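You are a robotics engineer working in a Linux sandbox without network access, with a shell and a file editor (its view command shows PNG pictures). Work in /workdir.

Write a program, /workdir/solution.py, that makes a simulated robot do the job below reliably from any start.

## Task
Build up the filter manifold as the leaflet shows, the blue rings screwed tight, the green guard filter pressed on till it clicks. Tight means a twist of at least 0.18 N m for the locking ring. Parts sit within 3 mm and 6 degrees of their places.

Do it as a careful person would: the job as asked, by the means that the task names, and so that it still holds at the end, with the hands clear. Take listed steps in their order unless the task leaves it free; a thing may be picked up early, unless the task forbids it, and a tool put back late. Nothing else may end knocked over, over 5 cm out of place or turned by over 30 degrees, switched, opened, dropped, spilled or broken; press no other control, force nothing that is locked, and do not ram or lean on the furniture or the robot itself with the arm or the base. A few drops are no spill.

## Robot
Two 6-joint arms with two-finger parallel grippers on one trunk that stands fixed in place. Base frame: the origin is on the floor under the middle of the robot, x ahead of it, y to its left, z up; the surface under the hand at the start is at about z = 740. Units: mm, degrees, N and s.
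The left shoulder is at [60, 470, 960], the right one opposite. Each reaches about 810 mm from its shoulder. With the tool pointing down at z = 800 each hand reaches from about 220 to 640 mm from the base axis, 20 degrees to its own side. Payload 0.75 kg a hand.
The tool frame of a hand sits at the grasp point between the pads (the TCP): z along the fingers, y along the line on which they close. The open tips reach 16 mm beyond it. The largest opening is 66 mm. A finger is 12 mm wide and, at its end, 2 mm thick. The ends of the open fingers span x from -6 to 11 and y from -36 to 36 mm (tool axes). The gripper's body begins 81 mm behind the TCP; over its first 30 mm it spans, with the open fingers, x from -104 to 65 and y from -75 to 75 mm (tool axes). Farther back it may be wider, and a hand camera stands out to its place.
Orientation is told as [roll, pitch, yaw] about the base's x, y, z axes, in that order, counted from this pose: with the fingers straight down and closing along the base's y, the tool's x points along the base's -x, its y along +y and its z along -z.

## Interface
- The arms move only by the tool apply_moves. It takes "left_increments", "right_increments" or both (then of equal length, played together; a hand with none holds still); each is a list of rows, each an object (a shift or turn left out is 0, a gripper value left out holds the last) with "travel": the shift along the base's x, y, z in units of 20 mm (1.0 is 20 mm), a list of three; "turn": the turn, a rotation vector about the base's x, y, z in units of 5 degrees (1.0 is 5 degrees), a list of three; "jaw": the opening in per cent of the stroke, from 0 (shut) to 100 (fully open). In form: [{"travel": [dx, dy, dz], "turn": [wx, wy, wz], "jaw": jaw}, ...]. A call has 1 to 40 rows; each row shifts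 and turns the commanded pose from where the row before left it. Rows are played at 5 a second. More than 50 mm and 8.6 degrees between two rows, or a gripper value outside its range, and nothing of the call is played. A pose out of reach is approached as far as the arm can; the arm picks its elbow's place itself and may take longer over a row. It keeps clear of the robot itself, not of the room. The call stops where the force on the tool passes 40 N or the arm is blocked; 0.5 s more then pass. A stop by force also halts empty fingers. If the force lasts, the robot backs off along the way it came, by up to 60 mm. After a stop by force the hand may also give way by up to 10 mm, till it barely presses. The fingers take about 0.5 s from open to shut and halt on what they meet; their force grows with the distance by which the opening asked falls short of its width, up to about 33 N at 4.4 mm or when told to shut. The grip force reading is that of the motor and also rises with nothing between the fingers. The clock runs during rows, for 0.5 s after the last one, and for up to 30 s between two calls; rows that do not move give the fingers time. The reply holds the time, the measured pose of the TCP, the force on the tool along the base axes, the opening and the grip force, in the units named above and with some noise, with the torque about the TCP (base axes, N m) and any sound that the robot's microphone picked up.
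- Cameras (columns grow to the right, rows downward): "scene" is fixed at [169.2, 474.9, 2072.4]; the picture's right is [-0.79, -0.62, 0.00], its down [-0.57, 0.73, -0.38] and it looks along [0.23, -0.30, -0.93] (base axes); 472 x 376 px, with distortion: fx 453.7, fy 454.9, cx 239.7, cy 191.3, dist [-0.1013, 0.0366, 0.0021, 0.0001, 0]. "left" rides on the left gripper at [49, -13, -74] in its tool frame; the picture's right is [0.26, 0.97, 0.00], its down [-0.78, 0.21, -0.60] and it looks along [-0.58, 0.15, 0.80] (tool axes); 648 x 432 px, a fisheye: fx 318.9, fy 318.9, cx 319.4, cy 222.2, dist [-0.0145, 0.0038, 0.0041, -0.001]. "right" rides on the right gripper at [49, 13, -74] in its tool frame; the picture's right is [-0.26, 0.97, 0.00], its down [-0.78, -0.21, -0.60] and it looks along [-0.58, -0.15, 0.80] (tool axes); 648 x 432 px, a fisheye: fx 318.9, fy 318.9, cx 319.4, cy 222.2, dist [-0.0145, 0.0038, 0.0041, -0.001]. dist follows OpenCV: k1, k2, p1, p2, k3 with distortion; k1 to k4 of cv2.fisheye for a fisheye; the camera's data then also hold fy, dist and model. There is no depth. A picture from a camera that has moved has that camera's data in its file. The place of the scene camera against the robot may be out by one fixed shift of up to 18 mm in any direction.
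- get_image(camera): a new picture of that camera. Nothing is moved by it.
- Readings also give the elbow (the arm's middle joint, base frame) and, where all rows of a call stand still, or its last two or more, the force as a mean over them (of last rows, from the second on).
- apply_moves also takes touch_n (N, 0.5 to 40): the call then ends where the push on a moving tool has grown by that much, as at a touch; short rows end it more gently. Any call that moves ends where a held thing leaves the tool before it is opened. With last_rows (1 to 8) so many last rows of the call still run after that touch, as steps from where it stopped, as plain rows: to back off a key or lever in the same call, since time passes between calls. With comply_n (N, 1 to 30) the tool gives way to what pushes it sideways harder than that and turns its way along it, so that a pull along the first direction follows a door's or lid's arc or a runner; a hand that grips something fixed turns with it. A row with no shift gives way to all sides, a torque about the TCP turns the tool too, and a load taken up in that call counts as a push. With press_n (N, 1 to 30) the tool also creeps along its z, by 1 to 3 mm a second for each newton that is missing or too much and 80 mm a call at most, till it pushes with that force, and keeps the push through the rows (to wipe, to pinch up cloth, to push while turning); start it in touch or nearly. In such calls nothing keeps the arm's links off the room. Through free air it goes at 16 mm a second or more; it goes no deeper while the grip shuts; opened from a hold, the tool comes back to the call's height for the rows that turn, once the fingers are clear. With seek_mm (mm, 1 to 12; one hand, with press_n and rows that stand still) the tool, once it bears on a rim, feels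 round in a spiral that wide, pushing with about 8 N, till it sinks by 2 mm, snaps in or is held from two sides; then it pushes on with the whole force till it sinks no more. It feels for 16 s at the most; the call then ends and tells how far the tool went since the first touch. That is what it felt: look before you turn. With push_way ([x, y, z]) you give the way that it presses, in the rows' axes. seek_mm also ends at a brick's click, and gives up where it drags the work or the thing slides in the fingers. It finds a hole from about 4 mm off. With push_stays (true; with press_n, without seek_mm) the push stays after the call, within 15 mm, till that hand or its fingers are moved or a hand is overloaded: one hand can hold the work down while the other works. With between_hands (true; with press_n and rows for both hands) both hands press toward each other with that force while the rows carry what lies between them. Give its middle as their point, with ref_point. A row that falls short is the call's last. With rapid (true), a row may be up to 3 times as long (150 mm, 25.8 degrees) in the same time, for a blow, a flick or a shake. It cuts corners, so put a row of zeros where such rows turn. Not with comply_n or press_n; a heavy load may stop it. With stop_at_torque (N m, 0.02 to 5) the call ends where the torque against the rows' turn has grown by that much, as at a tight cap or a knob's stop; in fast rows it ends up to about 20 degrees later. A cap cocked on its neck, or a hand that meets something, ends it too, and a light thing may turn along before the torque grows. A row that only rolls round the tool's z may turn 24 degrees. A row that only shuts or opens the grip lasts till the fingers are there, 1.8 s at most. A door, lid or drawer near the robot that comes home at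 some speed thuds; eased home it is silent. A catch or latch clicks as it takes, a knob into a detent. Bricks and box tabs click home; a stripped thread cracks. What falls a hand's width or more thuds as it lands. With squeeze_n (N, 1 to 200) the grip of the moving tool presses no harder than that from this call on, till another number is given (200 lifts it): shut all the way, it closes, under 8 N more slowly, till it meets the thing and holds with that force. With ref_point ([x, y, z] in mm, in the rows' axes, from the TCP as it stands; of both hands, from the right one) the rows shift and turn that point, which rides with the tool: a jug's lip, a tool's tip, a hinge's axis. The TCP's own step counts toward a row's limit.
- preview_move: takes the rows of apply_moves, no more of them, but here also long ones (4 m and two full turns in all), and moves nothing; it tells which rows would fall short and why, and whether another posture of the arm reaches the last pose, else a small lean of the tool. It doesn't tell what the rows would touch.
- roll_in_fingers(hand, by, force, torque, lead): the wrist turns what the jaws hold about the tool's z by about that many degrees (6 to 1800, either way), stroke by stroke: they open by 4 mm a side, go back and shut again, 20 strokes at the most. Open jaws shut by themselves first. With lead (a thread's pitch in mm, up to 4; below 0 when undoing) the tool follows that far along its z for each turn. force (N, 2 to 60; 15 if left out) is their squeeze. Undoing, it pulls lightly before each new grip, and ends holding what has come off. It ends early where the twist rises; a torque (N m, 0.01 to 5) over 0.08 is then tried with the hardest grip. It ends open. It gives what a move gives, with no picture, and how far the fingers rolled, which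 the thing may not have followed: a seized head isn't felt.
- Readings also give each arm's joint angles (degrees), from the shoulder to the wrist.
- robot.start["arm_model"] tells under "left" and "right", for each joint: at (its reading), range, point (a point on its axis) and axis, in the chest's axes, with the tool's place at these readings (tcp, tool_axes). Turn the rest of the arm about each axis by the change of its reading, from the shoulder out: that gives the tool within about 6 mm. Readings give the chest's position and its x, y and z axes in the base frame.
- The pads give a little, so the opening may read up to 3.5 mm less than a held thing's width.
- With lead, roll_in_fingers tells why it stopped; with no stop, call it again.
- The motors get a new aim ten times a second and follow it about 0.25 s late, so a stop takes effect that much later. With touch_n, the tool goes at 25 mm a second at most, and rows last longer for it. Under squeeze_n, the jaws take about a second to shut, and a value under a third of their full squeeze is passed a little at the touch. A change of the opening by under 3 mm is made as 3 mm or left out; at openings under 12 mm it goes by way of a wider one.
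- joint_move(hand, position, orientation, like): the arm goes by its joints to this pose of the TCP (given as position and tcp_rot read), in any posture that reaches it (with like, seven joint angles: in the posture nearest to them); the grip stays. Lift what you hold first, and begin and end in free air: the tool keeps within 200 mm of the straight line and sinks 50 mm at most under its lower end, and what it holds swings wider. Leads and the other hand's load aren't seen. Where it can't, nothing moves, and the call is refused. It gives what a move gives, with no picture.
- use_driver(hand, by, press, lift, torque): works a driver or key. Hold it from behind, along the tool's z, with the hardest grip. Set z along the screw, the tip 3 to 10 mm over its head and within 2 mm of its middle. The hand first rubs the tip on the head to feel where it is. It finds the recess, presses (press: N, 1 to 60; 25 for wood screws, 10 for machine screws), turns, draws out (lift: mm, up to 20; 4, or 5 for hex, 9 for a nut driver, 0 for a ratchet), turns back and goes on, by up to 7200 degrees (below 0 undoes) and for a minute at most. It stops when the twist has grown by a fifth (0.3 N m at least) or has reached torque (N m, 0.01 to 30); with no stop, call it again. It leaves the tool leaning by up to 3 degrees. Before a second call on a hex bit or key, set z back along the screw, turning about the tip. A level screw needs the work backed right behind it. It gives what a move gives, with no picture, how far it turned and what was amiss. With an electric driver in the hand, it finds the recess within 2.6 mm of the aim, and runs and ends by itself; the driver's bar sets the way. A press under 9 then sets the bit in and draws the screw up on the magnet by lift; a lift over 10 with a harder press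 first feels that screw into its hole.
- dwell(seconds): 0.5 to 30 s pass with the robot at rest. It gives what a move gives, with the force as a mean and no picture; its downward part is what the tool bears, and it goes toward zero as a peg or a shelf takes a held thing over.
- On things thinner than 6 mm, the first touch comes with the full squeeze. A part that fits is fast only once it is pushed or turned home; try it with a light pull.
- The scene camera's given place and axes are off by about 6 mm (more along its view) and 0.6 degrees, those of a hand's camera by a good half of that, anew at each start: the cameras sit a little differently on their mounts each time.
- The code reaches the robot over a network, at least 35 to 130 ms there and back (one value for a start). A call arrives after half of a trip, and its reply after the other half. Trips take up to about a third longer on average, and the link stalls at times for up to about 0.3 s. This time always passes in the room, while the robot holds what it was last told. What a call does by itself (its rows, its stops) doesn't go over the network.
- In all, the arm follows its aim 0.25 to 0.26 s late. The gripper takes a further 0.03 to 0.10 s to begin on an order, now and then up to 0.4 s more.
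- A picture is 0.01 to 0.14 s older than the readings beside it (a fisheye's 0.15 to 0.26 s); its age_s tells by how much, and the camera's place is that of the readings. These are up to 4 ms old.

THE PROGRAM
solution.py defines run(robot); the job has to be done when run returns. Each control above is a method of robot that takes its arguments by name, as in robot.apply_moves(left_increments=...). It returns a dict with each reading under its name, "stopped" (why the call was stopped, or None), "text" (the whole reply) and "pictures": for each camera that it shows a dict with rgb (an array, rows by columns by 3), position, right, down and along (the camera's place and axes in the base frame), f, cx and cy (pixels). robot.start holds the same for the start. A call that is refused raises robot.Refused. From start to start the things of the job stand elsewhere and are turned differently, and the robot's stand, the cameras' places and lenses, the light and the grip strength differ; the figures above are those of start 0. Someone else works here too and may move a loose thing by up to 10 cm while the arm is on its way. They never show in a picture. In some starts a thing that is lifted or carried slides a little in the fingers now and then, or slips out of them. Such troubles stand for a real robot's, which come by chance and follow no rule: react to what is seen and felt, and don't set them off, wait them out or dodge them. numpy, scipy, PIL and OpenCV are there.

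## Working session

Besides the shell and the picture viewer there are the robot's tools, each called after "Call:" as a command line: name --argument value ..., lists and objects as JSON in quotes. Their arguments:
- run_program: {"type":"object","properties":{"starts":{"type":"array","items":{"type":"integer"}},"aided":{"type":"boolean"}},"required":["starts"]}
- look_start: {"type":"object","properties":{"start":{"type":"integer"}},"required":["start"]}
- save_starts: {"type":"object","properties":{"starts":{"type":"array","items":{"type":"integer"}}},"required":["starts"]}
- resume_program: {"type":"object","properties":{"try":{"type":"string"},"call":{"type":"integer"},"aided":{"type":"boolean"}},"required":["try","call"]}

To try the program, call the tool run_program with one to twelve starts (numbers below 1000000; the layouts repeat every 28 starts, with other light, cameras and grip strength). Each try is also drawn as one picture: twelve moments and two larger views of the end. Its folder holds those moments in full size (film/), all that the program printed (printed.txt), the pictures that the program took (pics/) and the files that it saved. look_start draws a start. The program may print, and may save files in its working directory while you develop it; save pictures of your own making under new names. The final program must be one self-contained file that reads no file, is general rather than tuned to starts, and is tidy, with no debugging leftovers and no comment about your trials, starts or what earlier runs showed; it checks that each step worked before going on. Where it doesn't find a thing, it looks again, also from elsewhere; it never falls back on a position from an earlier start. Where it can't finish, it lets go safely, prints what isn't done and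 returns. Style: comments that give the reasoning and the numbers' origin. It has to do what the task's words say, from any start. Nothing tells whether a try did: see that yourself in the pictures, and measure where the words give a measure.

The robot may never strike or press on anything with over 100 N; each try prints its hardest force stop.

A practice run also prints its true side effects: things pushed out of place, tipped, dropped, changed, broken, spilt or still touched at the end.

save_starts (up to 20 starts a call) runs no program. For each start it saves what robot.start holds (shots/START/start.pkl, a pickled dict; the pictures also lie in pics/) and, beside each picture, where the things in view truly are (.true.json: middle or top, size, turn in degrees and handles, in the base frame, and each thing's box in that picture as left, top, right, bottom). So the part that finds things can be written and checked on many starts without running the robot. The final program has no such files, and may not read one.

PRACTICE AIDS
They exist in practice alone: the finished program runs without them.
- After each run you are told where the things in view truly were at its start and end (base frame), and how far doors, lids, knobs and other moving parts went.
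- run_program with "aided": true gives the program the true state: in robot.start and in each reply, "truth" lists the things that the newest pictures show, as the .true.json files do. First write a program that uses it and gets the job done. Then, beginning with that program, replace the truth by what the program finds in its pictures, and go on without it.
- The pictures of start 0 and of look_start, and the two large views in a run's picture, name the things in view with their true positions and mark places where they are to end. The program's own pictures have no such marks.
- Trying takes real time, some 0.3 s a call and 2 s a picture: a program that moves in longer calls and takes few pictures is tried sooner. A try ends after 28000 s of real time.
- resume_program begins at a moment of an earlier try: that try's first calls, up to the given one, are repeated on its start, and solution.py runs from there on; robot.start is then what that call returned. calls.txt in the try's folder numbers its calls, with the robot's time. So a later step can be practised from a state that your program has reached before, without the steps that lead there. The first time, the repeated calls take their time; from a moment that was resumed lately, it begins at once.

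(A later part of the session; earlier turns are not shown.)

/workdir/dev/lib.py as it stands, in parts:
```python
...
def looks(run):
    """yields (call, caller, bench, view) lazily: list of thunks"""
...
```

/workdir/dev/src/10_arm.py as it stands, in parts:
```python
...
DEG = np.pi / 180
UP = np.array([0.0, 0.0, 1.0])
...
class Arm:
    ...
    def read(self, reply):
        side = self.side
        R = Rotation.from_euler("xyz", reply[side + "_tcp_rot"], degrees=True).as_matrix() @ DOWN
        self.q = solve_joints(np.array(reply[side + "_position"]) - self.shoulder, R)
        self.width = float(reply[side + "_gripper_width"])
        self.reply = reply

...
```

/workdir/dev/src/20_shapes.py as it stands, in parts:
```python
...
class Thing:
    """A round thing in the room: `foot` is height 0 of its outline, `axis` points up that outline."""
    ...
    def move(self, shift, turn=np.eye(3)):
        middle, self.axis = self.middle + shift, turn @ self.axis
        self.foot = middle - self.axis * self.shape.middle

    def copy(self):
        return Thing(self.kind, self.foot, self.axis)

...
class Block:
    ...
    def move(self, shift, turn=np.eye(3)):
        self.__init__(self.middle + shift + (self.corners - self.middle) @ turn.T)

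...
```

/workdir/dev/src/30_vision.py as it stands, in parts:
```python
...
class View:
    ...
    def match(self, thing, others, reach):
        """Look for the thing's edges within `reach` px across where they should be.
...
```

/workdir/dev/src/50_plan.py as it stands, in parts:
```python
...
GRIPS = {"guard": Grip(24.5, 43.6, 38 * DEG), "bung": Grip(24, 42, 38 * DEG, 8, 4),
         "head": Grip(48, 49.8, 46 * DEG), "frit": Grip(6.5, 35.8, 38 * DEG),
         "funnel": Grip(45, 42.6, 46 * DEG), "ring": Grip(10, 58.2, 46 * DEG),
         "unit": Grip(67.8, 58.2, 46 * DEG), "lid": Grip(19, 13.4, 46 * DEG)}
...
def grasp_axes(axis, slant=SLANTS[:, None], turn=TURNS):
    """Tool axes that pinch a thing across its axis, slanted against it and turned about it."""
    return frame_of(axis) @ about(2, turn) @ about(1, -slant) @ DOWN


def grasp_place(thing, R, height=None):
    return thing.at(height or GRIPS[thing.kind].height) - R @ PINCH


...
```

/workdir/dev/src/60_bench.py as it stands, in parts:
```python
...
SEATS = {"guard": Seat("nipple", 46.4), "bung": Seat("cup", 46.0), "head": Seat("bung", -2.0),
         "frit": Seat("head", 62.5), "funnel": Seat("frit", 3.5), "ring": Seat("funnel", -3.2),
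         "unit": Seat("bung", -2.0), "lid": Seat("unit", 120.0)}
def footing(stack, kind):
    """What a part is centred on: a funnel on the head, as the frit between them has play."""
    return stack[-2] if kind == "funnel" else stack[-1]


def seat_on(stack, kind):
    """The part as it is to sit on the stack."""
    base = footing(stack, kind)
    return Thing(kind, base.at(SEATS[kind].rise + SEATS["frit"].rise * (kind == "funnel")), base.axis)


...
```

```bash
cd /workdir/dev; ls ../runs/044_start70/ | grep funnel | tr '\n' ' '; cat vs.py; cat src/30_vision.py
```

```text
v0053_funnel_hover.jpg v0083_funnel_hover.jpg v0089_funnel_held.jpg v0102_funnel_down.jpg v0415_funnel_hover.jpg v0429_funnel_held.jpg v0431_funnel_over.jpg v0444_funnel_placed.jpg v0447_funnel_hover.jpg v0453_funnel_held.jpg v0455_funnel_over.jpg v0466_funnel_placed.jpg v0468_funnel_hover.jpg v0474_funnel_held.jpg v0476_funnel_over.jpg v0499_funnel_placed.jpg v0501_funnel_placed.jpg v0503_funnel_placed.jpg v0506_funnel_hover.jpg v0513_funnel_held.jpg v0515_funnel_over.jpg v0531_funnel_placed.jpg v0533_funnel_placed.jpg v0535_funnel_placed.jpg v0537_funnel_hover.jpg v0543_funnel_held.jpg v0545_funnel_over.jpg v0556_funnel_placed.jpg import sys,glob,cv2,numpy as np
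d=sys.argv[1]; fs=[f for f in sorted(glob.glob(f'/workdir/runs/{d}*/v*.jpg')) if len(sys.argv)<3 or any(a in f for a in sys.argv[2].split(','))]
if len(sys.argv)>3: fs=eval('fs['+sys.argv[3]+']')
ims=[]
for f in fs:
    im=cv2.imread(f)[200:864,290:1010]; im=cv2.resize(im,None,fx=.6,fy=.6,interpolation=cv2.INTER_AREA); cv2.putText(im,f.split('/')[-1][1:-4],(3,14),0,.5,(0,255,0),1); ims.append(im)
n=min(4,len(ims)); ims+=[ims[0]*0]*(-len(ims)%n); cv2.imwrite('/tmp/a.png',np.vstack([np.hstack(ims[i:i+n]) for i in range(0,len(ims),n)]))
# ----------------------------------------------------------------------------- pictures

# Hue (OpenCV's 0 to 180) and least saturation of the coloured things.
COLOURS = {"bung": (-6, 9, 125), "funnel": (12, 24, 95), "guard": (52, 78, 105),
           "ring": (103, 118, 115)}


class View:
    """A picture of a hand camera, with the camera's true place."""

    def __init__(self, arm, picture):
        self.arm, self.width, self.rgb = arm, arm.width, picture["rgb"]
        self.smooth = cv2.GaussianBlur(self.rgb, (0, 0), 0.7)
        self.focal = np.array([picture["f"], picture["fy"]], np.float32)
        self.centre = np.array([picture["cx"], picture["cy"]], np.float32)
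        self.bend = np.array(picture["dist"], np.float32)
        axes = nearest_rotation(np.array([picture["right"], picture["down"], picture["along"]]).T)
        R = axes @ arm.lens_axes.T
        self.q = solve_joints(np.array(picture["position"]) - R @ arm.lens - arm.shoulder, R)
        self.slack = np.zeros(6)  # this picture's own small departure from the arm's model
        self.place()
        self.overlook([])

    def place(self):
        eye, axes = self.arm.camera(self.q)
        self.eye, self.axes = eye + self.slack[:3], spin(self.slack[3:]) @ axes
        self.tool = self.arm.tool(self.q)

    def project(self, X):
        Q = (X - self.eye).astype(np.float32) @ self.axes.astype(np.float32)
        r = np.sqrt(Q[..., 0] ** 2 + Q[..., 1] ** 2) + 1e-6
        a = np.arctan2(r, Q[..., 2])
        return Q[..., :2] * (a * self._stretch(np.minimum(a, 1.4)) / r)[..., None] * self.focal + self.centre

    def _stretch(self, a):
        k, s = self.bend, a * a
        return 1 + s * (k[0] + s * (k[1] + s * (k[2] + s * k[3])))

    def rays(self, pixels):
        d = (np.asarray(pixels, float) - self.centre) / self.focal
        a = r = np.linalg.norm(d, axis=-1, keepdims=True) + 1e-9
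        for _ in range(3):
            a = r / self._stretch(a)
        return np.concatenate([d * np.sin(a) / r, np.cos(a)], -1) @ self.axes.T

    def on_level(self, pixels, z):
        way = self.rays(pixels)
        return self.eye + way * (z - self.eye[2]) / np.minimum(way[..., 2:], -1e-3)

    def slopes(self, X):
        """Pixels per mm of a shift along the base's axes, (points, 2, 3)."""
        step = np.eye(3)[:, None] * 0.5
        return np.moveaxis(self.project(X + step) - self.project(X - step), 0, -1).astype(float)

    def shows(self, X):
        """Which points lie in the picture and are not behind a finger."""
        pixels, (p, R) = self.project(X), self.tool
        rows, columns = self.rgb.shape[:2]
        good = ((pixels > 5) & (pixels < (columns - 6, rows - 6))).all(-1)
        good &= np.linalg.norm(pixels - self.centre, axis=-1) < 338  # the fisheye's dark corners
        for block in finger_blocks(round(self.width * 2) / 2):
            good &= ~block.hides((self.eye - p) @ R, (X - p) @ R, margin=0.6)
        return good

    def free(self):
        rows, columns = self.rgb.shape[:2]
        pixels = np.dstack(np.meshgrid(np.arange(1.5, columns, 4), np.arange(1.5, rows, 4)))
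        good = self.shows(self.eye + 300 * self.rays(pixels)).astype(np.uint8)
        return cv2.resize(cv2.erode(good, np.ones((2, 2))), (columns, rows),
                          interpolation=cv2.INTER_NEAREST)

    def overlook(self, known):
        """From now on `grain` leaves out these things: the round ones whole, of blocks the edges."""
        self.unexplained, self.grains = self.free.copy(), {}
        for thing in known:
            X = thing.edges(self.eye)[0]
            pixels = np.int32(self.project(X[unit(X - self.eye) @ self.axes[:, 2] > 0.3]).round())
            if isinstance(thing, Thing) and len(pixels):
                cv2.fillConvexPoly(self.unexplained, cv2.convexHull(pixels), 0)
            cv2.polylines(self.unexplained, np.stack([pixels, pixels], 1), False, 0, 7)

    def grain(self, blur):
        """Per pixel: the edge's direction (as doubled angle) times how clear it is, and if it counts.

        They are kept as bytes, 100 standing for 0."""
        if blur not in self.grains:
            image = cv2.GaussianBlur(self.rgb.astype(np.float32), (0, 0), blur)
            gx, gy = cv2.Sobel(image, -1, 1, 0) / 8, cv2.Sobel(image, -1, 0, 1) / 8
            xx, xy, yy = (cv2.transform(product, np.ones((1, 3))) for product in (gx * gx, gx * gy, gy * gy))
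            noise = max(5.0 / blur ** 1.5, 5 * np.median((xx + yy)[::4, ::4][self.free[::4, ::4] > 0]))
            weight = self.unexplained / (xx + yy + noise)
            self.grains[blur] = np.uint8(
                100 * np.dstack([(xx - yy) * weight, 2 * xy * weight, self.unexplained]) + 100.5)
        return self.grains[blur]

    def brightness(self, X):
        """At those of the points that show."""
        columns, rows = np.int32(self.project(X[self.shows(X)]).round()).T
        return self.smooth[rows, columns].mean(1)

    def blobs(self, kind):
        """Patches of the kind's colour: (pixel, place, size against the thing's, wholly seen)."""
        low, high, least = COLOURS[kind]
        hue, saturation, value = cv2.split(cv2.cvtColor(self.smooth, cv2.COLOR_RGB2HSV))
        mask = ((hue.astype(int) - low) % 180 <= high - low) & (saturation >= least) & (value > 45)
        mask = cv2.morphologyEx(mask.astype(np.uint8), cv2.MORPH_CLOSE, np.ones((3, 3))) & self.free
        inner, shape, found = cv2.erode(self.free, np.ones((5, 5))), SHAPES[kind], []
        for line in cv2.findContours(mask, cv2.RETR_EXTERNAL, cv2.CHAIN_APPROX_NONE)[0]:
            hull = cv2.moments(cv2.convexHull(line))
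            if hull["m00"] > 60:
                pixel = np.array([hull["m10"], hull["m01"]]) / hull["m00"]
                place = self.on_level(pixel, TABLE + shape.middle)
                size = np.sqrt(hull["m00"] / np.pi) / self.focal[0] * np.linalg.norm(place - self.eye)
                if on_bench(place):
                    found.append((pixel, place, size / shape.radius,
                                  inner[line[:, 0, 1], line[:, 0, 0]].all()))
        return found

    def match(self, thing, others, reach):
        """Look for the thing's edges within `reach` px across where they should be.

        Gives the edge points, how their pixels move across the edge per mm, the offsets found
        and how far each is to be trusted."""
        X, T = thing.edges(self.eye)
        seen = self.shows(X)
        way = unit(thing.middle - self.eye)
        for other in others:
            d = other.middle - self.eye
            if (other is not thing and seen.any()
                    and np.linalg.norm(np.cross(d, way)) < other.size + thing.size):
                seen[seen] = ~other.hides(self.eye, X[seen])
        if seen.sum() < 8:
            return None
        X, T = X[seen], T[seen]
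        slopes = self.slopes(X)
        along = unit(np.einsum("nij,nj->ni", slopes, T))
        across = along[:, ::-1] * (-1, 1)
        steps = np.arange(-reach - 1, reach + 1.01, 0.5)
        line = self.project(X)[:, None] + across[:, None] * steps[:, None]
        # Three lines side by side: an edge that runs another way fades in their mean.
        colours = sum(cv2.remap(self.smooth, (line + along[:, None] * s).astype(np.float32), None,
                                cv2.INTER_CUBIC) / 3 for s in (-1.5, 0, 1.5))
        rise = np.linalg.norm(colours[:, 2:] - colours[:, :-2], axis=2)
        before, at, after, steps = rise[:, :-2], rise[:, 1:-1], rise[:, 2:], steps[2:-2]
        merit = np.sqrt(at) * np.exp(-0.5 * (steps / (0.8 * reach)) ** 2) * (at >= before) * (at >= after)
        best = np.arange(len(X)), merit.argmax(1)
        offset = steps[best[1]] + np.clip(0.25 * (after - before)[best]
                                          / ((2 * at - before - after)[best] + 1e-3), -0.3, 0.3)
        trust = np.clip((at[best] - 2.5) / 6, 0, 1) * (merit[best] > 0)
        return X, np.einsum("ni,nij->nj", across, slopes), offset, trust


def on_bench(place):
    """Within the arms' reach in front of the robot."""
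    return 180 < place[0] < 860 and abs(place[1]) < 660


def views_of(places, views, count):
    """For each place the nearest views that show it, those that show all round it first."""
    probes = np.reshape(places, (-1, 1, 3)) + [(0, 0, 0), (22, 0, 0), (-22, 0, 0), (0, 22, 0), (0, -22, 0)]
    far = np.array([np.linalg.norm(probes[:, 0] - view.eye, axis=1)
                    / (view.shows(probes).mean(1) + 0.01) ** 2 for view in views]).T
    return [[views[i] for i in row.argsort()[:count] if row[i] < 750] for row in far]


def slide(things, views, offsets, blur=1.0, count=48):
    """How well the pictures' edges agree with each thing at each offset (0 to 1).

    Offsets beyond 25 mm are rough, as the picture is taken to move in step with them."""
    agreeing, shown = 0, count / 2  # so that a few points can't score high by chance
    for view in views:
        edges = [np.hstack(thing.edges(view.eye)) for thing in things]
        X, T = np.hsplit(np.vstack([rows[np.arange(count) * len(rows) // count] for rows in edges]), 2)
        slopes = view.slopes(X).astype(np.float32)
        x, y = unit(np.einsum("nij,nj->ni", slopes, T)).T
        pixels = (np.float32(offsets) @ slopes.reshape(-1, 3).T).reshape(len(offsets), -1, 2) + view.project(X)
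        grain = cv2.remap(view.grain(blur), pixels, None, cv2.INTER_NEAREST, borderValue=(100, 100, 100))
        wanted = np.zeros((len(X), 3, 2), np.float32)
        wanted[:, 0, 0], wanted[:, 1, 0], wanted[:, 2, 1] = y * y - x * x, -2 * x * y, 1
        wanted = wanted.reshape(len(things), -1, 2)
        sums = np.float32(grain.reshape(len(offsets), len(things), -1).swapaxes(0, 1)) @ wanted / 100
        sums -= wanted.sum(1, keepdims=True)
        agreeing, shown = agreeing + sums[..., 0], shown + sums[..., 1]
    return agreeing / shown


def level_grid(half, step):
    line = np.arange(-half, half + 0.01, step)
    return box(line, line, [0])


def fit(thing, views, others=(), spread=(10, 10, 10), tilt=0.2, reaches=(5, 3, 2, 2), frame=np.eye(3)):
    """Move the thing till its edges lie on those in the pictures; gives the share that do.

    `spread` (mm along the frame's axes) and `tilt` (rad about them) say how sure its present
    pose is."""
    weights = 1 / np.r_[spread, np.broadcast_to(tilt, 3)] ** 2
    both = np.kron(np.eye(2), frame)
    prior, moved = both @ np.diag(weights) @ both.T, np.zeros(6)
    agreeing = count = 0
    for reach in reaches:
        H, g, agreeing, count = prior.copy(), -prior @ moved, 0, 8
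        for view in views:
            # From nearer than 150 mm the outline's own errors outweigh those of the picture.
            zoom = max(1, 150 / np.linalg.norm(thing.middle - view.eye))
            matched = view.match(thing, others, reach * zoom)
            if matched is not None:
                X, slope, offset, trust = matched
                A, offset = np.c_[slope, np.cross(X - thing.middle, slope)] / zoom, offset / zoom
                # The errors of neighbouring points are alike, so a view counts as 30 at most.
                w = trust / (1 + (offset / (0.45 * reach)) ** 2) ** 2 * min(1, 30 / len(X)) / 0.4 ** 2
                H += A.T @ (A * w[:, None])
                g += A.T @ (w * offset)
                agreeing += (trust * np.exp(-0.5 * (offset / 0.8) ** 2)).sum()
                count += len(X)
        step = np.linalg.solve(H, g)
        thing.move(step[:3], spin(step[3:]))
        moved += step
    thing.score, thing.seen = agreeing / count, count - 8
    return thing.score


def locate(thing, views, others, turns, shifts, pivot=None, **options):
    """Fit a thing that may be off by one of these turns and shifts; gives the fit's score.

    The likeliest few are fitted as rivals. The pose it was thought to have wins a near tie, the
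    more so against a tilted one, in which two rims may both lie on one edge of the picture."""
    pivot = thing.middle if pivot is None else pivot
    guesses = [Thing(thing.kind, pivot + turn @ (thing.foot - pivot), turn @ thing.axis) for turn in turns]
    spacing = np.linalg.norm(shifts[1] - shifts[0]) * views[0].focal[0] / np.linalg.norm(pivot - views[0].eye)  # px
    scores, rivals = slide(guesses, views, shifts, max(1, round(0.45 * spacing))), [thing.copy()]
    for i in np.argsort(-scores.max(1))[:4]:
        guesses[i].move(shifts[scores[i].argmax()])
        rivals.append(guesses[i])
    merits = [fit(rival, views, others, **options) + 0.03 * (rival is rivals[0])
              - min(0.35 * angle(rival.axis, thing.axis), 0.12) for rival in rivals]
    best = rivals[np.argmax(merits)]
    thing.foot, thing.axis, thing.score, thing.seen = best.foot, best.axis, best.score, best.seen
    return best.score
```

```bash
cd /workdir/dev; python3 vs.py 044_start70 v0476,v0499,v0503,v0506,v0513,v0515,v0531,v0535 && echo ok
```

```text
ok
```

View /tmp/a.png

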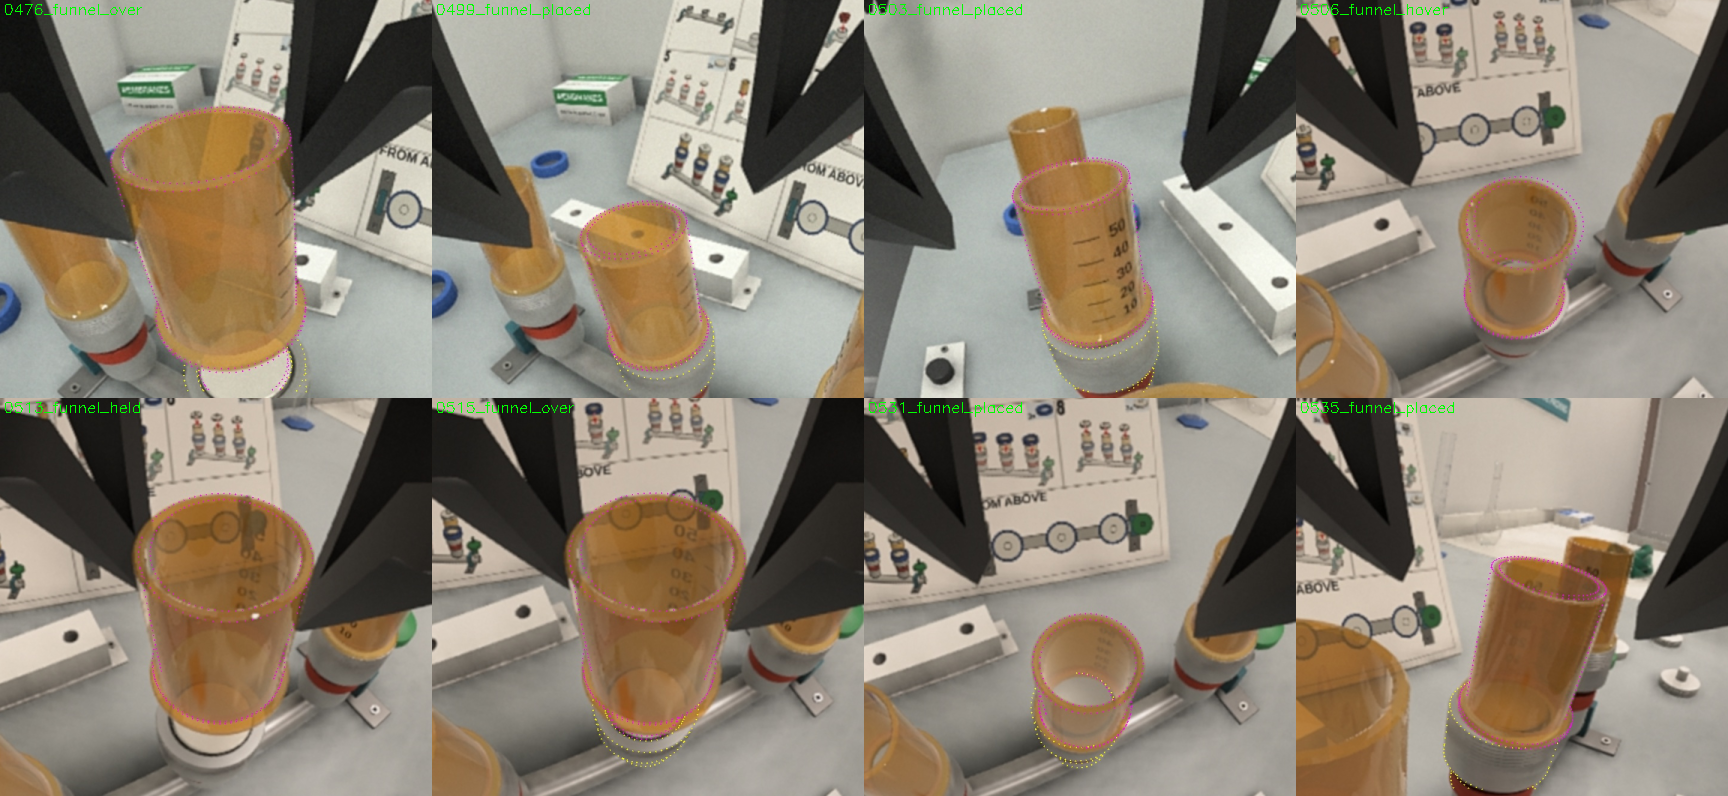

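```bash
cd /workdir/dev; cat > /tmp/t6.py <<'E'
import re,glob,numpy as np,collections
rows=collections.defaultdict(list)
for f in sorted(glob.glob('/workdir/runs/04[234]_*/printed.txt')):
    L=open(f).read().split('\n')
    for i,l in enumerate(L):
        m=re.match(r'PLAN (\w+) (\w+) .* slant (\S+)',l)
        if m: kind,sl=m[1],int(m[3])
        m=re.match(r' sight (\w+) \[(.*?)\] deg (\S+) (\S+) (\d+)',l)
        if m and L[i-1].startswith('inspect') and m[1] in ('head','funnel','unit','cup'): rows[kind,m[1],sl].append(int(m[5]))
for k in sorted(rows): print(k,sorted(rows[k]))
E
python3 /tmp/t6.py; cat src/80_ring.py; grep -n "GONE" ../runs/044_start60/printed.txt | cut -c1-200
```

```text
('bung', 'cup', 0) [74, 76]
('bung', 'cup', 7) [85, 86, 88, 89, 92, 93, 94, 95, 95, 95, 96, 96, 97, 97, 98, 100, 101, 101, 102, 102, 103, 103, 103, 107, 108, 110, 110, 119, 119, 120, 133]
('bung', 'cup', 15) [108, 117, 124, 124, 127, 127, 132, 137, 139]
('bung', 'cup', 22) [116, 120, 122, 133]
('bung', 'cup', 30) [127, 128, 135, 137, 141, 146, 155]
('bung', 'cup', 38) [64]
('frit', 'head', 0) [74, 76, 96, 115, 115, 116, 119, 119, 122, 128, 129, 130, 132, 135]
('frit', 'head', 7) [131, 134, 136, 136, 136, 139, 140, 142, 145, 145, 147, 148, 155, 157, 157, 160, 160, 164, 172, 173, 178]
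('frit', 'head', 15) [120, 130, 156, 158, 158, 159, 173, 173, 183, 186, 188]
('frit', 'head', 22) [182, 193, 228]
('frit', 'head', 30) [228]
('funnel', 'head', 7) [66, 69, 77, 77, 80, 82, 82, 82, 86, 92, 98, 98, 99]
('funnel', 'head', 15) [78, 79, 85, 85, 87, 96, 99, 99, 103, 104, 105]
('funnel', 'head', 22) [47, 73, 82, 86, 87, 97]
('funnel', 'head', 30) [29, 35, 35, 38, 45, 46, 50, 52, 54, 58, 62, 83]
('funnel', 'head', 38) [37, 63]
('funnel', 'head', 45) [0, 0, 0, 0, 13, 41]
('lid', 'unit', -7) [64]
('lid', 'unit', 7) [135, 140, 147, 147, 148, 149, 150, 152, 152, 154, 155]
('lid', 'unit', 15) [128, 131, 132, 134, 138, 147, 181]
('lid', 'unit', 22) [88, 105, 105, 115, 119, 125]
('lid', 'unit', 30) [53, 99, 104, 105, 106, 107, 107, 108, 111, 111, 114, 118, 138]
('lid', 'unit', 38) [113]
('lid', 'unit', 45) [71, 80, 88]
('ring', 'funnel', 7) [151, 156, 158, 159, 159, 159, 160, 161, 161, 164, 164, 165, 171, 179, 188]
('ring', 'funnel', 15) [138, 182]
('ring', 'funnel', 22) [126, 134, 152]
('ring', 'funnel', 30) [152, 155]
('ring', 'funnel', 38) [134, 141, 146, 146, 148, 150, 151, 152]
('ring', 'funnel', 45) [148, 164, 170]
('ring', 'head', 0) [31]
('ring', 'head', 7) [28, 30, 31, 36, 39, 41, 45, 47, 48, 55, 56, 58, 63, 64, 66, 80]
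('ring', 'head', 22) [24]
('ring', 'head', 30) [11, 12, 12]
('ring', 'head', 38) [0]
('ring', 'head', 45) [0, 0, 0, 0]
# ----------------------------------------------------------------------------- the locking ring

# The head turns freely in its bung, so a ring can be run down on the manifold but not tightened
# there, and both hands don't reach every port. So the filter is lifted out by its ring, the
# other hand holds its head against the twist, and it is set back.
THREAD = 4.2  # mm that the ring goes down, in two turns (measured in pictures)
TWIST = 0.38  # N m as read; friction adds up to 0.1, so this is well over the 0.18 asked for

# Where the hands meet when the left one has the ring (the right one mirrors it): the ring's
# middle, and the heading and tilt of the filter, which stays upright enough to keep its frit.
MEETING, MEETING_HEADING, MEETING_TILT = (400, 120, 1100), 60 * DEG, 42 * DEG
HOLDER_HEIGHT, HOLDER_SLANT = 47.0, 103 * DEG  # on the head's plain barrel, from a little below


def orbit(arm, thing, R, turns):
    """Joints that pinch the thing with the tool's axes R turned about it by each of these angles."""
    R = spin(np.multiply.outer(turns, thing.axis)) @ R
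    return arm.joints(grasp_place(thing, R), R, slack=8 * DEG)


def plan_strokes(bench, thing):
    """The arm, its tool's axes at the start and the angle of the longest easy stroke round a ring.

    A little slant is better than none: it keeps all the joints sliding, so that none is stuck astray."""
    offers = []
    for arm in bench.arms:
        for slant, costs in zip(SLANTS, grasp_costs(arm, thing, bench.obstacles(thing), 60)):
            if abs(slant) < GRIPS[thing.kind].slant:
                cost, first, steps = best_stroke(costs)
                offers.append((cost + (slant / (30 * DEG)) ** 2 + 3 * (abs(slant) < DEG), arm,
                               grasp_axes(thing.axis, slant, TURNS[first]), steps * TURNS[1]))
    cost, *stroke = min(offers, key=lambda offer: offer[0])
    note('STROKES', stroke[0].side, 'slant %.0f' % (angle(stroke[1][:, 2], -UP) / DEG), stroke[2] / DEG, cost)  #D
    if not np.isfinite(cost):
        raise Trouble("no hand can turn this ring")
    return stroke


def stroke(arm, ring, way):
    """Close the fingers on the ring, turn it through these joints and let go."""
    steer(arm, PINCH, ring.at(GRIPS["ring"].height), 1.5, dip=2.5)
    grip(arm, 0)
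    note(' stroke', rel(arm, arm.at(PINCH) - ring.at(10)), arm.width, end='')  #D
    if arm.width < GRIPS["ring"].width - 3:
        let_go(arm, 66)
        raise Trouble("the fingers missed the ring")
    # Pressed down with 10 N, the head sticks in its bung more than the ring does on the head.
    arm.follow([(q, 14) for q in way[1:]], rest=False, force=10)
    note('', rel(arm, arm.at(PINCH) - ring.at(10)), rel(arm, np.array(arm.reply[arm.side + '_contact_force'])))  #D
    let_go(arm, 66)


def thread_taken(bench, stack, view):
    """How far the ring has gone down, measured against the funnel that it is centred on."""
    funnel, ring = stack[-2:]
    locate(ring, [view], bench.things(ring), LEANS[:1], NEAR - UP * 3, spread=(2.5, 2.5, 3), tilt=0.04)
    funnel.foot, funnel.axis = np.r_[ring.foot[:2], funnel.foot[2]], UP
    locate(funnel, [view], bench.things(funnel), LEANS[:1], box((-1, 0, 1), (-1, 0, 1), (-3, -1.5, 0, 1.5, 3)),
           spread=(1, 1, 2), tilt=0.04)
    note('GONE', SEATS["ring"].rise - (ring.foot - funnel.foot) @ funnel.axis, ring.score, funnel.score, ring.foot, funnel.foot); shot(bench, view, stack, 'run_down')  #D
    if min(ring.score, funnel.score) < 0.38:
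        bench.doubt(ring)
        raise Trouble("the ring has not stayed on its funnel")
    return SEATS["ring"].rise - (ring.foot - funnel.foot) @ funnel.axis


def run_down(bench, stack):
    """Screw the ring down on the manifold till the picture shows it well on the thread."""
    ring = stack[-1]
    bench.scene = ring.middle
    arm, R, sweep = plan_strokes(bench, ring)
    turns = np.linspace(0, -sweep, int(sweep / (14 * DEG)) + 1)
    for total in (720, 360):
        reach_for(bench, arm, ring, R)
        upright, lowest = Thing.around("ring", ring.middle), seat_on(stack[:-1], "ring").foot[2] - THREAD
        for count in range(int(np.ceil(total * DEG / sweep - 0.01))):
            way = orbit(arm, upright, R, turns)
            if count:
                arm.follow([(q, 18) for q in way[-2::-1]])
            stroke(arm, upright, way)
            upright.foot[2] = max(upright.foot[2] - THREAD * sweep / (720 * DEG), lowest)
        back_off(arm)
        if thread_taken(bench, stack, bench.look(arm)) > 0.6 * THREAD:
            stack[2:] = [Thing("unit", stack[-2].foot - UP * SHAPES["head"].top)]
            bench.units += 1
            return
    raise Trouble("the ring did not take on its thread")


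def holder_pose(filter_):
    R = grasp_axes(filter_.axis, HOLDER_SLANT, 0.0)
    return grasp_place(filter_, R, HOLDER_HEIGHT), R


def present(bench, arm):
    """Hold the filter out to the other hand; gives the angle through which this one can turn there."""
    axis = about(2, arm.sign * MEETING_HEADING) @ about(1, MEETING_TILT) @ UP
    goal = Thing("unit", np.multiply(MEETING, (1, arm.sign, 1)) - axis * 66, axis)
    p, R = carry_poses(arm, goal)
    gaps = hand_room(p, R, 66, bench.obstacles() + hand_blocks(*holder_pose(goal)))
    costs = np.where(gaps > -2, np.nan_to_num(strain(arm.joints(p, R)), nan=np.inf) + 24 / (np.abs(gaps + 2) + 1) ** 1.3,
                     np.inf)
    cost, first, steps = best_stroke(costs)
    note('MEET', TURNS[first] / DEG, steps, cost, gaps[first], gaps[first - steps])  #D
    if not np.isfinite(cost):
        raise Trouble("the hands can't meet with the ring held so")
    bench.travel(arm, arm.joints(p[first], R[first]))
    inspect(bench, arm)
    return min(steps, 5) * TURNS[1]


def take_head(bench, holder, filter_):
    """Close the free hand on the head of the filter that the other one holds out."""
    p, R = holder_pose(filter_)
    way = route(holder, holder.joints(p - HOVER * R[:, 2], R, slack=8 * DEG), 66, bench.obstacles() + [filter_])
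    holder.follow([(q, 40) for q in way], 66)
    for back, reach in ((20, 9), (0, 3)):
        view = bench.look(holder)
        was = filter_.copy()  #D
        line = np.linspace(-reach, reach, 9)
        found = locate(filter_, [view], (), LEANS[:1], box(line, line, line), spread=[reach / 2] * 3, tilt=0.03)
        note('holder sees', filter_.foot - was.foot, found); shot(bench, view, [filter_], 'holder')  #D
        if found < 0.4:
            raise Trouble("the filter does not hang whole from its ring")
        p, R = holder_pose(filter_)
        glide(holder, p - back * R[:, 2], R, step=7)
    for _ in range(3):
        if np.abs((holder.tool()[0] - p) @ R).max() > 1.8:
            glide(holder, p, R, step=5)
    grip(holder, 0)
    note('holder shut', (holder.tool()[0] - p) @ R, holder.width)  #D
    if abs(holder.width - GRIPS["head"].width) > 3.5:
        raise Trouble("the second hand did not get the head")


def twist(arm, holder, sweep):
    """Turn the ring against the held head, stroke by stroke, till both wrists feel the twist."""
    filter_, (p, R) = carried(arm), arm.tool()
    turns = spin(np.multiply.outer(np.arange(0, -sweep - 1e-6, -5 * DEG), filter_.axis))
    way = arm.joints(filter_.foot + turns @ (p - filter_.foot), turns @ R, slack=8 * DEG)
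    way = way[np.isfinite(way).all(1)]
    for _ in range(int(720 * DEG / sweep)):
        at_rest = np.array(arm.reply[holder.side + "_ft_torque"])
        for q in way[1:]:
            arm.follow([(q, 10)], rest=False)
            felt = arm.reply[arm.side + "_ft_torque"] @ filter_.axis
            held = (at_rest - arm.reply[holder.side + "_ft_torque"]) @ filter_.axis
            print('[%.2f %.2f]' % (felt, held), end='')  #D
            if felt > TWIST and held > 0.6 * TWIST:
                return
        load = arm.load
        let_go(arm, 66)
        arm.follow([(q, 14) for q in way[-2::-3]] + [(way[0], 14)])
        grip(arm, 0)
        note('regrip', arm.width)  #D
        if arm.width > GRIPS["unit"].width - 3:
            arm.load = load
        else:
            raise Trouble("the fingers missed the ring")
    raise Trouble("the ring does not come tight")


def check_lift(bench, arm, stack, view):
    """See that the ring has brought the funnel up with it, and so the head."""
    parts = list(stack)
    for kind in UNIT[:3]:
        parts.append(seat_on(parts, kind))
    filter_ = carried(arm)
    ring = Thing("ring", filter_.at(GRIPS["unit"].height - GRIPS["ring"].height), filter_.axis)
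    stayed, came = (fit(funnel, [view], [ring], spread=(2, 2, 2), tilt=0.03) for funnel in
                    (parts[-1].copy(), Thing("funnel", filter_.at(SHAPES["head"].top), filter_.axis)))
    note('LIFT', stayed, came)  #D
    if stayed > max(0.5, came + 0.1):
        stack[:], arm.load = parts, ring.copy()
        hold(arm, ring)
        bench.units -= 1
        raise Trouble("the ring came up alone")


def tighten(bench, stack):
    filter_ = stack[2]
    bench.scene = filter_.middle
    arm, R, _ = plan_strokes(bench, filter_)
    holder = bench.arms[arm is bench.arms[0]]
    bench.loose.append(stack.pop())
    check_lift(bench, arm, stack, pick(bench, arm, filter_, R))
    shift(arm, UP * 15)
    sweep = present(bench, arm)
    try:
        take_head(bench, holder, carried(arm))
        twist(arm, holder, sweep)
        filter_.tight = True
        arm.aim(arm.q, 8)
    finally:
        let_go(holder, 66)
        back_off(holder)
        holder.follow([(posture(holder, *REST), 40)])
    inspect(bench, arm)
    deliver(bench, arm, stack)
181:GONE 3.66 0.75 0.76 [440.2 147.4 843.1] [439.6 146.8 850. ]
226:GONE 7.73 0.75 0.42 [438.6  46.3 838.2] [439.4  47.8 849.2]
267:GONE 4.47 0.77 0.82 [440.2 -54.3 843.1] [439.8 -54.2 850.7]
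```

```bash
cd /workdir/dev; cat > /tmp/t7.py <<'E'
exec(open('/workdir/dev/lib.py').read())
L=looks('044_start70'); B,arm,v=L[40][3]()
import copy
for kind,n in (('funnel',3),('lid',2),('ring',4),('bung',0),('head',1),('unit',1)):
  st=[Thing('cup',[440,140,740])]
  for k in (('bung','head','frit','funnel')[:n] if kind!='lid' else ('bung','unit')): st.append(seat_on(st,k))
  goal=seat_on(st,kind); base=footing(st,kind); free=st[-1].shape.top-SEATS[kind].rise
  print(kind)
  for sl in (7,15,22,30,38,45):
    out=[]
    for h in (12,18,25,32,38):
        R=grasp_axes(goal.axis,sl*DEG,0.); part=goal.copy(); part.move(UP*(free+h)); p=grasp_place(part,R)
        v.tool=(p,R); v.eye=p+R@arm.lens; v.axes=R@arm.lens_axes; v.width=GRIPS[kind].width
        m=v.match(base,st+[part],2); out.append(0 if m is None else len(m[0]))
    print('  ',sl,out)
E
python3 /tmp/t7.py;  python3 vs.py 044_start60 run_down && echo ok
```

```text
funnel
   7 [64, 73, 69, 75, 79]
   15 [81, 85, 93, 87, 93]
   22 [85, 85, 89, 83, 86]
   30 [76, 77, 74, 72, 62]
   38 [75, 65, 51, 47, 43]
   45 [54, 52, 43, 33, 26]
lid
   7 [126, 132, 133, 143, 147]
   15 [161, 166, 156, 153, 150]
   22 [137, 144, 143, 124, 121]
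   30 [115, 113, 112, 114, 98]
   38 [112, 101, 104, 107, 120]
   45 [103, 109, 105, 124, 112]
ring
   7 [154, 152, 159, 163, 156]
   15 [166, 165, 178, 184, 180]
   22 [173, 184, 156, 143, 142]
   30 [134, 138, 127, 131, 130]
   38 [121, 133, 137, 149, 144]
   45 [135, 138, 157, 177, 171]
bung
   7 [101, 93, 97, 103, 107]
   15 [117, 123, 115, 117, 121]
   22 [131, 135, 123, 129, 137]
   30 [139, 143, 151, 143, 143]
   38 [163, 147, 156, 156, 131]
   45 [157, 170, 154, 148, 118]
head
   7 [66, 61, 67, 71, 75]
   15 [87, 84, 84, 88, 90]
   22 [102, 106, 100, 100, 104]
   30 [116, 105, 99, 77, 71]
   38 [101, 81, 74, 65, 46]
   45 [88, 76, 56, 40, 30]
unit
   7 [54, 56, 50, 53, 57]
   15 [67, 69, 65, 70, 72]
   22 [79, 86, 78, 64, 61]
   30 [63, 60, 57, 51, 41]
   38 [59, 41, 32, 26, 22]
   45 [34, 24, 18, 12, 0]
ok
```

View /tmp/a.png

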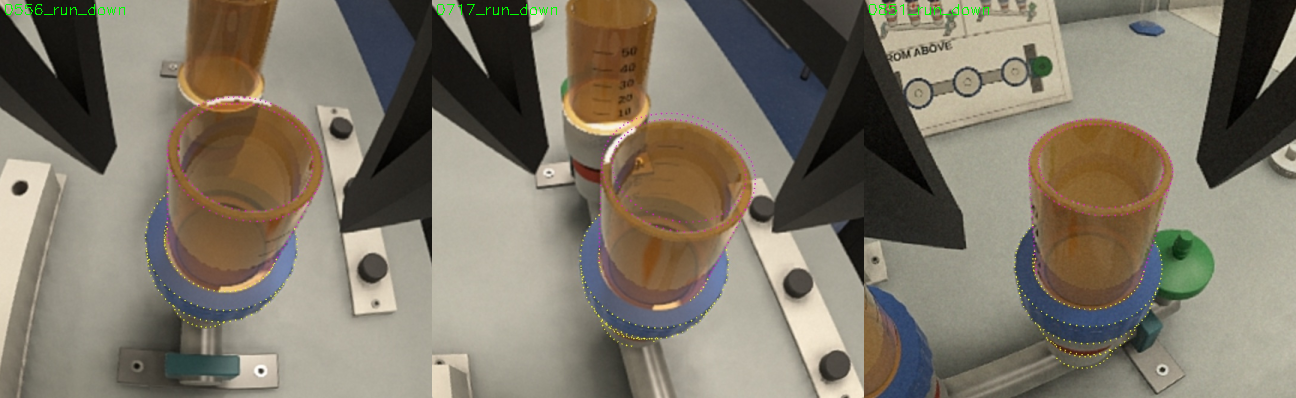

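```bash
cd /workdir/dev; sed -n "184,245p" ../runs/044_start60/printed.txt | sed 's/([^()]*)//g' | cut -c1-200
```

```text
 route [ 0.  0.  0. -0.  0. 40.] cost 40
hover [ 0.1 -0.4  0.2] deg 0.3 0.71
shut [-0.7  0.3  0.6] 57.40
inspect [-0.6  0.   0.4] deg 0.5 0.64 w 57.30
LIFT 0.21 0.69
MEET 330.00 8 5.70 7.48 7.21
inspect [-0.7  0.5  0.2] deg 0.6 0.56 w 57.30
holder sees [-0.4 -2.3  0.2] 0.76
holder sees [ 0.2 -0.2  0.3] 0.76
holder shut [ 0.6 -0.8 -1. ] 49.00
[0.09 0.00][0.06 -0.05][0.09 -0.02][0.08 0.00][0.08 -0.03][0.04 0.03][0.28 0.16][0.42 0.25]inspect [-0.7  0.1 -0. ] deg 1.0 0.62 w 57.30
inspect [-1.1 -0.  -0. ] deg 0.2 0.64 w 57.30
 sight bung [-0.   0.2 -0. ] deg 0.0 0.73 46
 > > >end [-0.7 -0.1  0.7] {'None'}
 sight bung [0. 0. 0.] deg 0.0 0.00 0
PLACED unit [-0.9  0.5  0.4] deg 0.5 0.72 276 1
== DONE tighten call 606 t 880.9 cpu 75
PLAN ring left [389.  381.3 748.6] slant 15 cost 3.6 [440.8  45.6 740. ]
 route [-0.  0. 90.  0.  0.  0.] cost 90
hover [-0.4  0.3  0. ] deg 0.8 0.77
shut [ 0.6 -0.4  0.9] 57.90
inspect [-0.3  0.6  0.5] deg 0.3 0.67 w 57.90
 route [-22. -19. 106.   0.   0.   0.] cost 111
inspect [-0.5  0.2  0.7] deg 0.1 0.70 w 57.80
 sight funnel [-0.7  0.7  0.2] deg 0.2 0.77 182
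 > > >end [-0.8  1.  -0.4] {'None'}
 sight funnel [-0.2 -0.  -0.4] deg 0.1 0.82 195
PLACED ring [ 0.5  0.3 -0.7] deg 0.4 0.77 135 1
== DONE fetch ring call 639 t 921.2 cpu 77
STROKES left slant 7 75.00 10.12
 route [ 0.  0. 40.  0.  0.  0.] cost 40
hover [-0.1 -0.3  0.7] deg 0.9 0.77
 stroke [1.1 0.1 1.4] 57.40 [0.9 1.3 1. ] [-9.1 -1.3  9.8]
 stroke [ 1.5 -0.2  1.8] 57.90 [ 0.6 -0.5 -0.2] [-11.7  -0.5  12.2]
 stroke [0.  0.1 0.7] 58.20 [ 0.7  0.4 -0.1] [-12.7   0.5  12.9]
 stroke [-0.3  0.7  1.2] 57.70 [0.5 1.  0.3] [-12.4  -0.3  12. ]
 stroke [-0.1  0.4  0.1] 57.50 [ 0.1  0.6 -0.9] [-12.4   0.2  10.9]
 stroke [-0.1  0.7  0.7] 58.10 [-0.1  0.9 -0. ] [-11.4   0.6  11. ]
 stroke [-0.3 -0.3 -1.8] 57.90 [-0.3  0.2 -2.7] [-9.6 -0.9  9.3]
 stroke [0.4 0.5 2.2] 57.40 [0.2 0.1 0.1] [-6.2  0.1 15.5]
 stroke [ 0.6 -0.2 -0.4] 58.00 [ 0.4 -0.1 -1.7] [-12.1  -0.   13.3]
 stroke [1.  0.5 4.4] 57.90 [-0.6 -1.   2.1] [-13.6   0.6  16.8]
GONE 7.73 0.75 0.42 [438.6  46.3 838.2] [439.4  47.8 849.2]
== DONE run_down call 717 t 1062.3 cpu 78
STROKES left slant 8 90.00 10.63
 route [ 0.  0.  0. -0.  0. 40.] cost 40
hover [-0.2 -1.6  1. ] deg 0.4 0.70
shut [0.  0.2 1.1] 57.40
inspect [ 0.3 -0.1  1.1] deg 0.2 0.64 w 57.40
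LIFT 0.30 0.71
MEET 330.00 8 5.57 7.29 8.17
inspect [0.1 0.6 0.9] deg 0.6 0.57 w 57.30
holder sees [ 0.1 -2.6  1. ] 0.78
holder sees [-0.5  0.   0.6] 0.76
holder shut [ 1.2 -0.7 -0.2] 49.00
[0.06 0.04][0.37 0.20][0.43 0.21][0.63 0.37]inspect [0.4 0.6 1.2] deg 0.8 0.63 w 57.30
inspect [-0.2  0.2  1.3] deg 0.3 0.61 w 57.30
 sight bung [-1.   0.3  0.3] deg 0.0 0.68 44
 > > >end [-0.6  0.5  0.1] {'None'}
 sight bung [0. 0. 0.] deg 0.0 0.00 0
PLACED unit [-1.3  1.6 -0.7] deg 0.7 0.64 286 1
== DONE tighten call 759 t 1125.7 cpu 81
```

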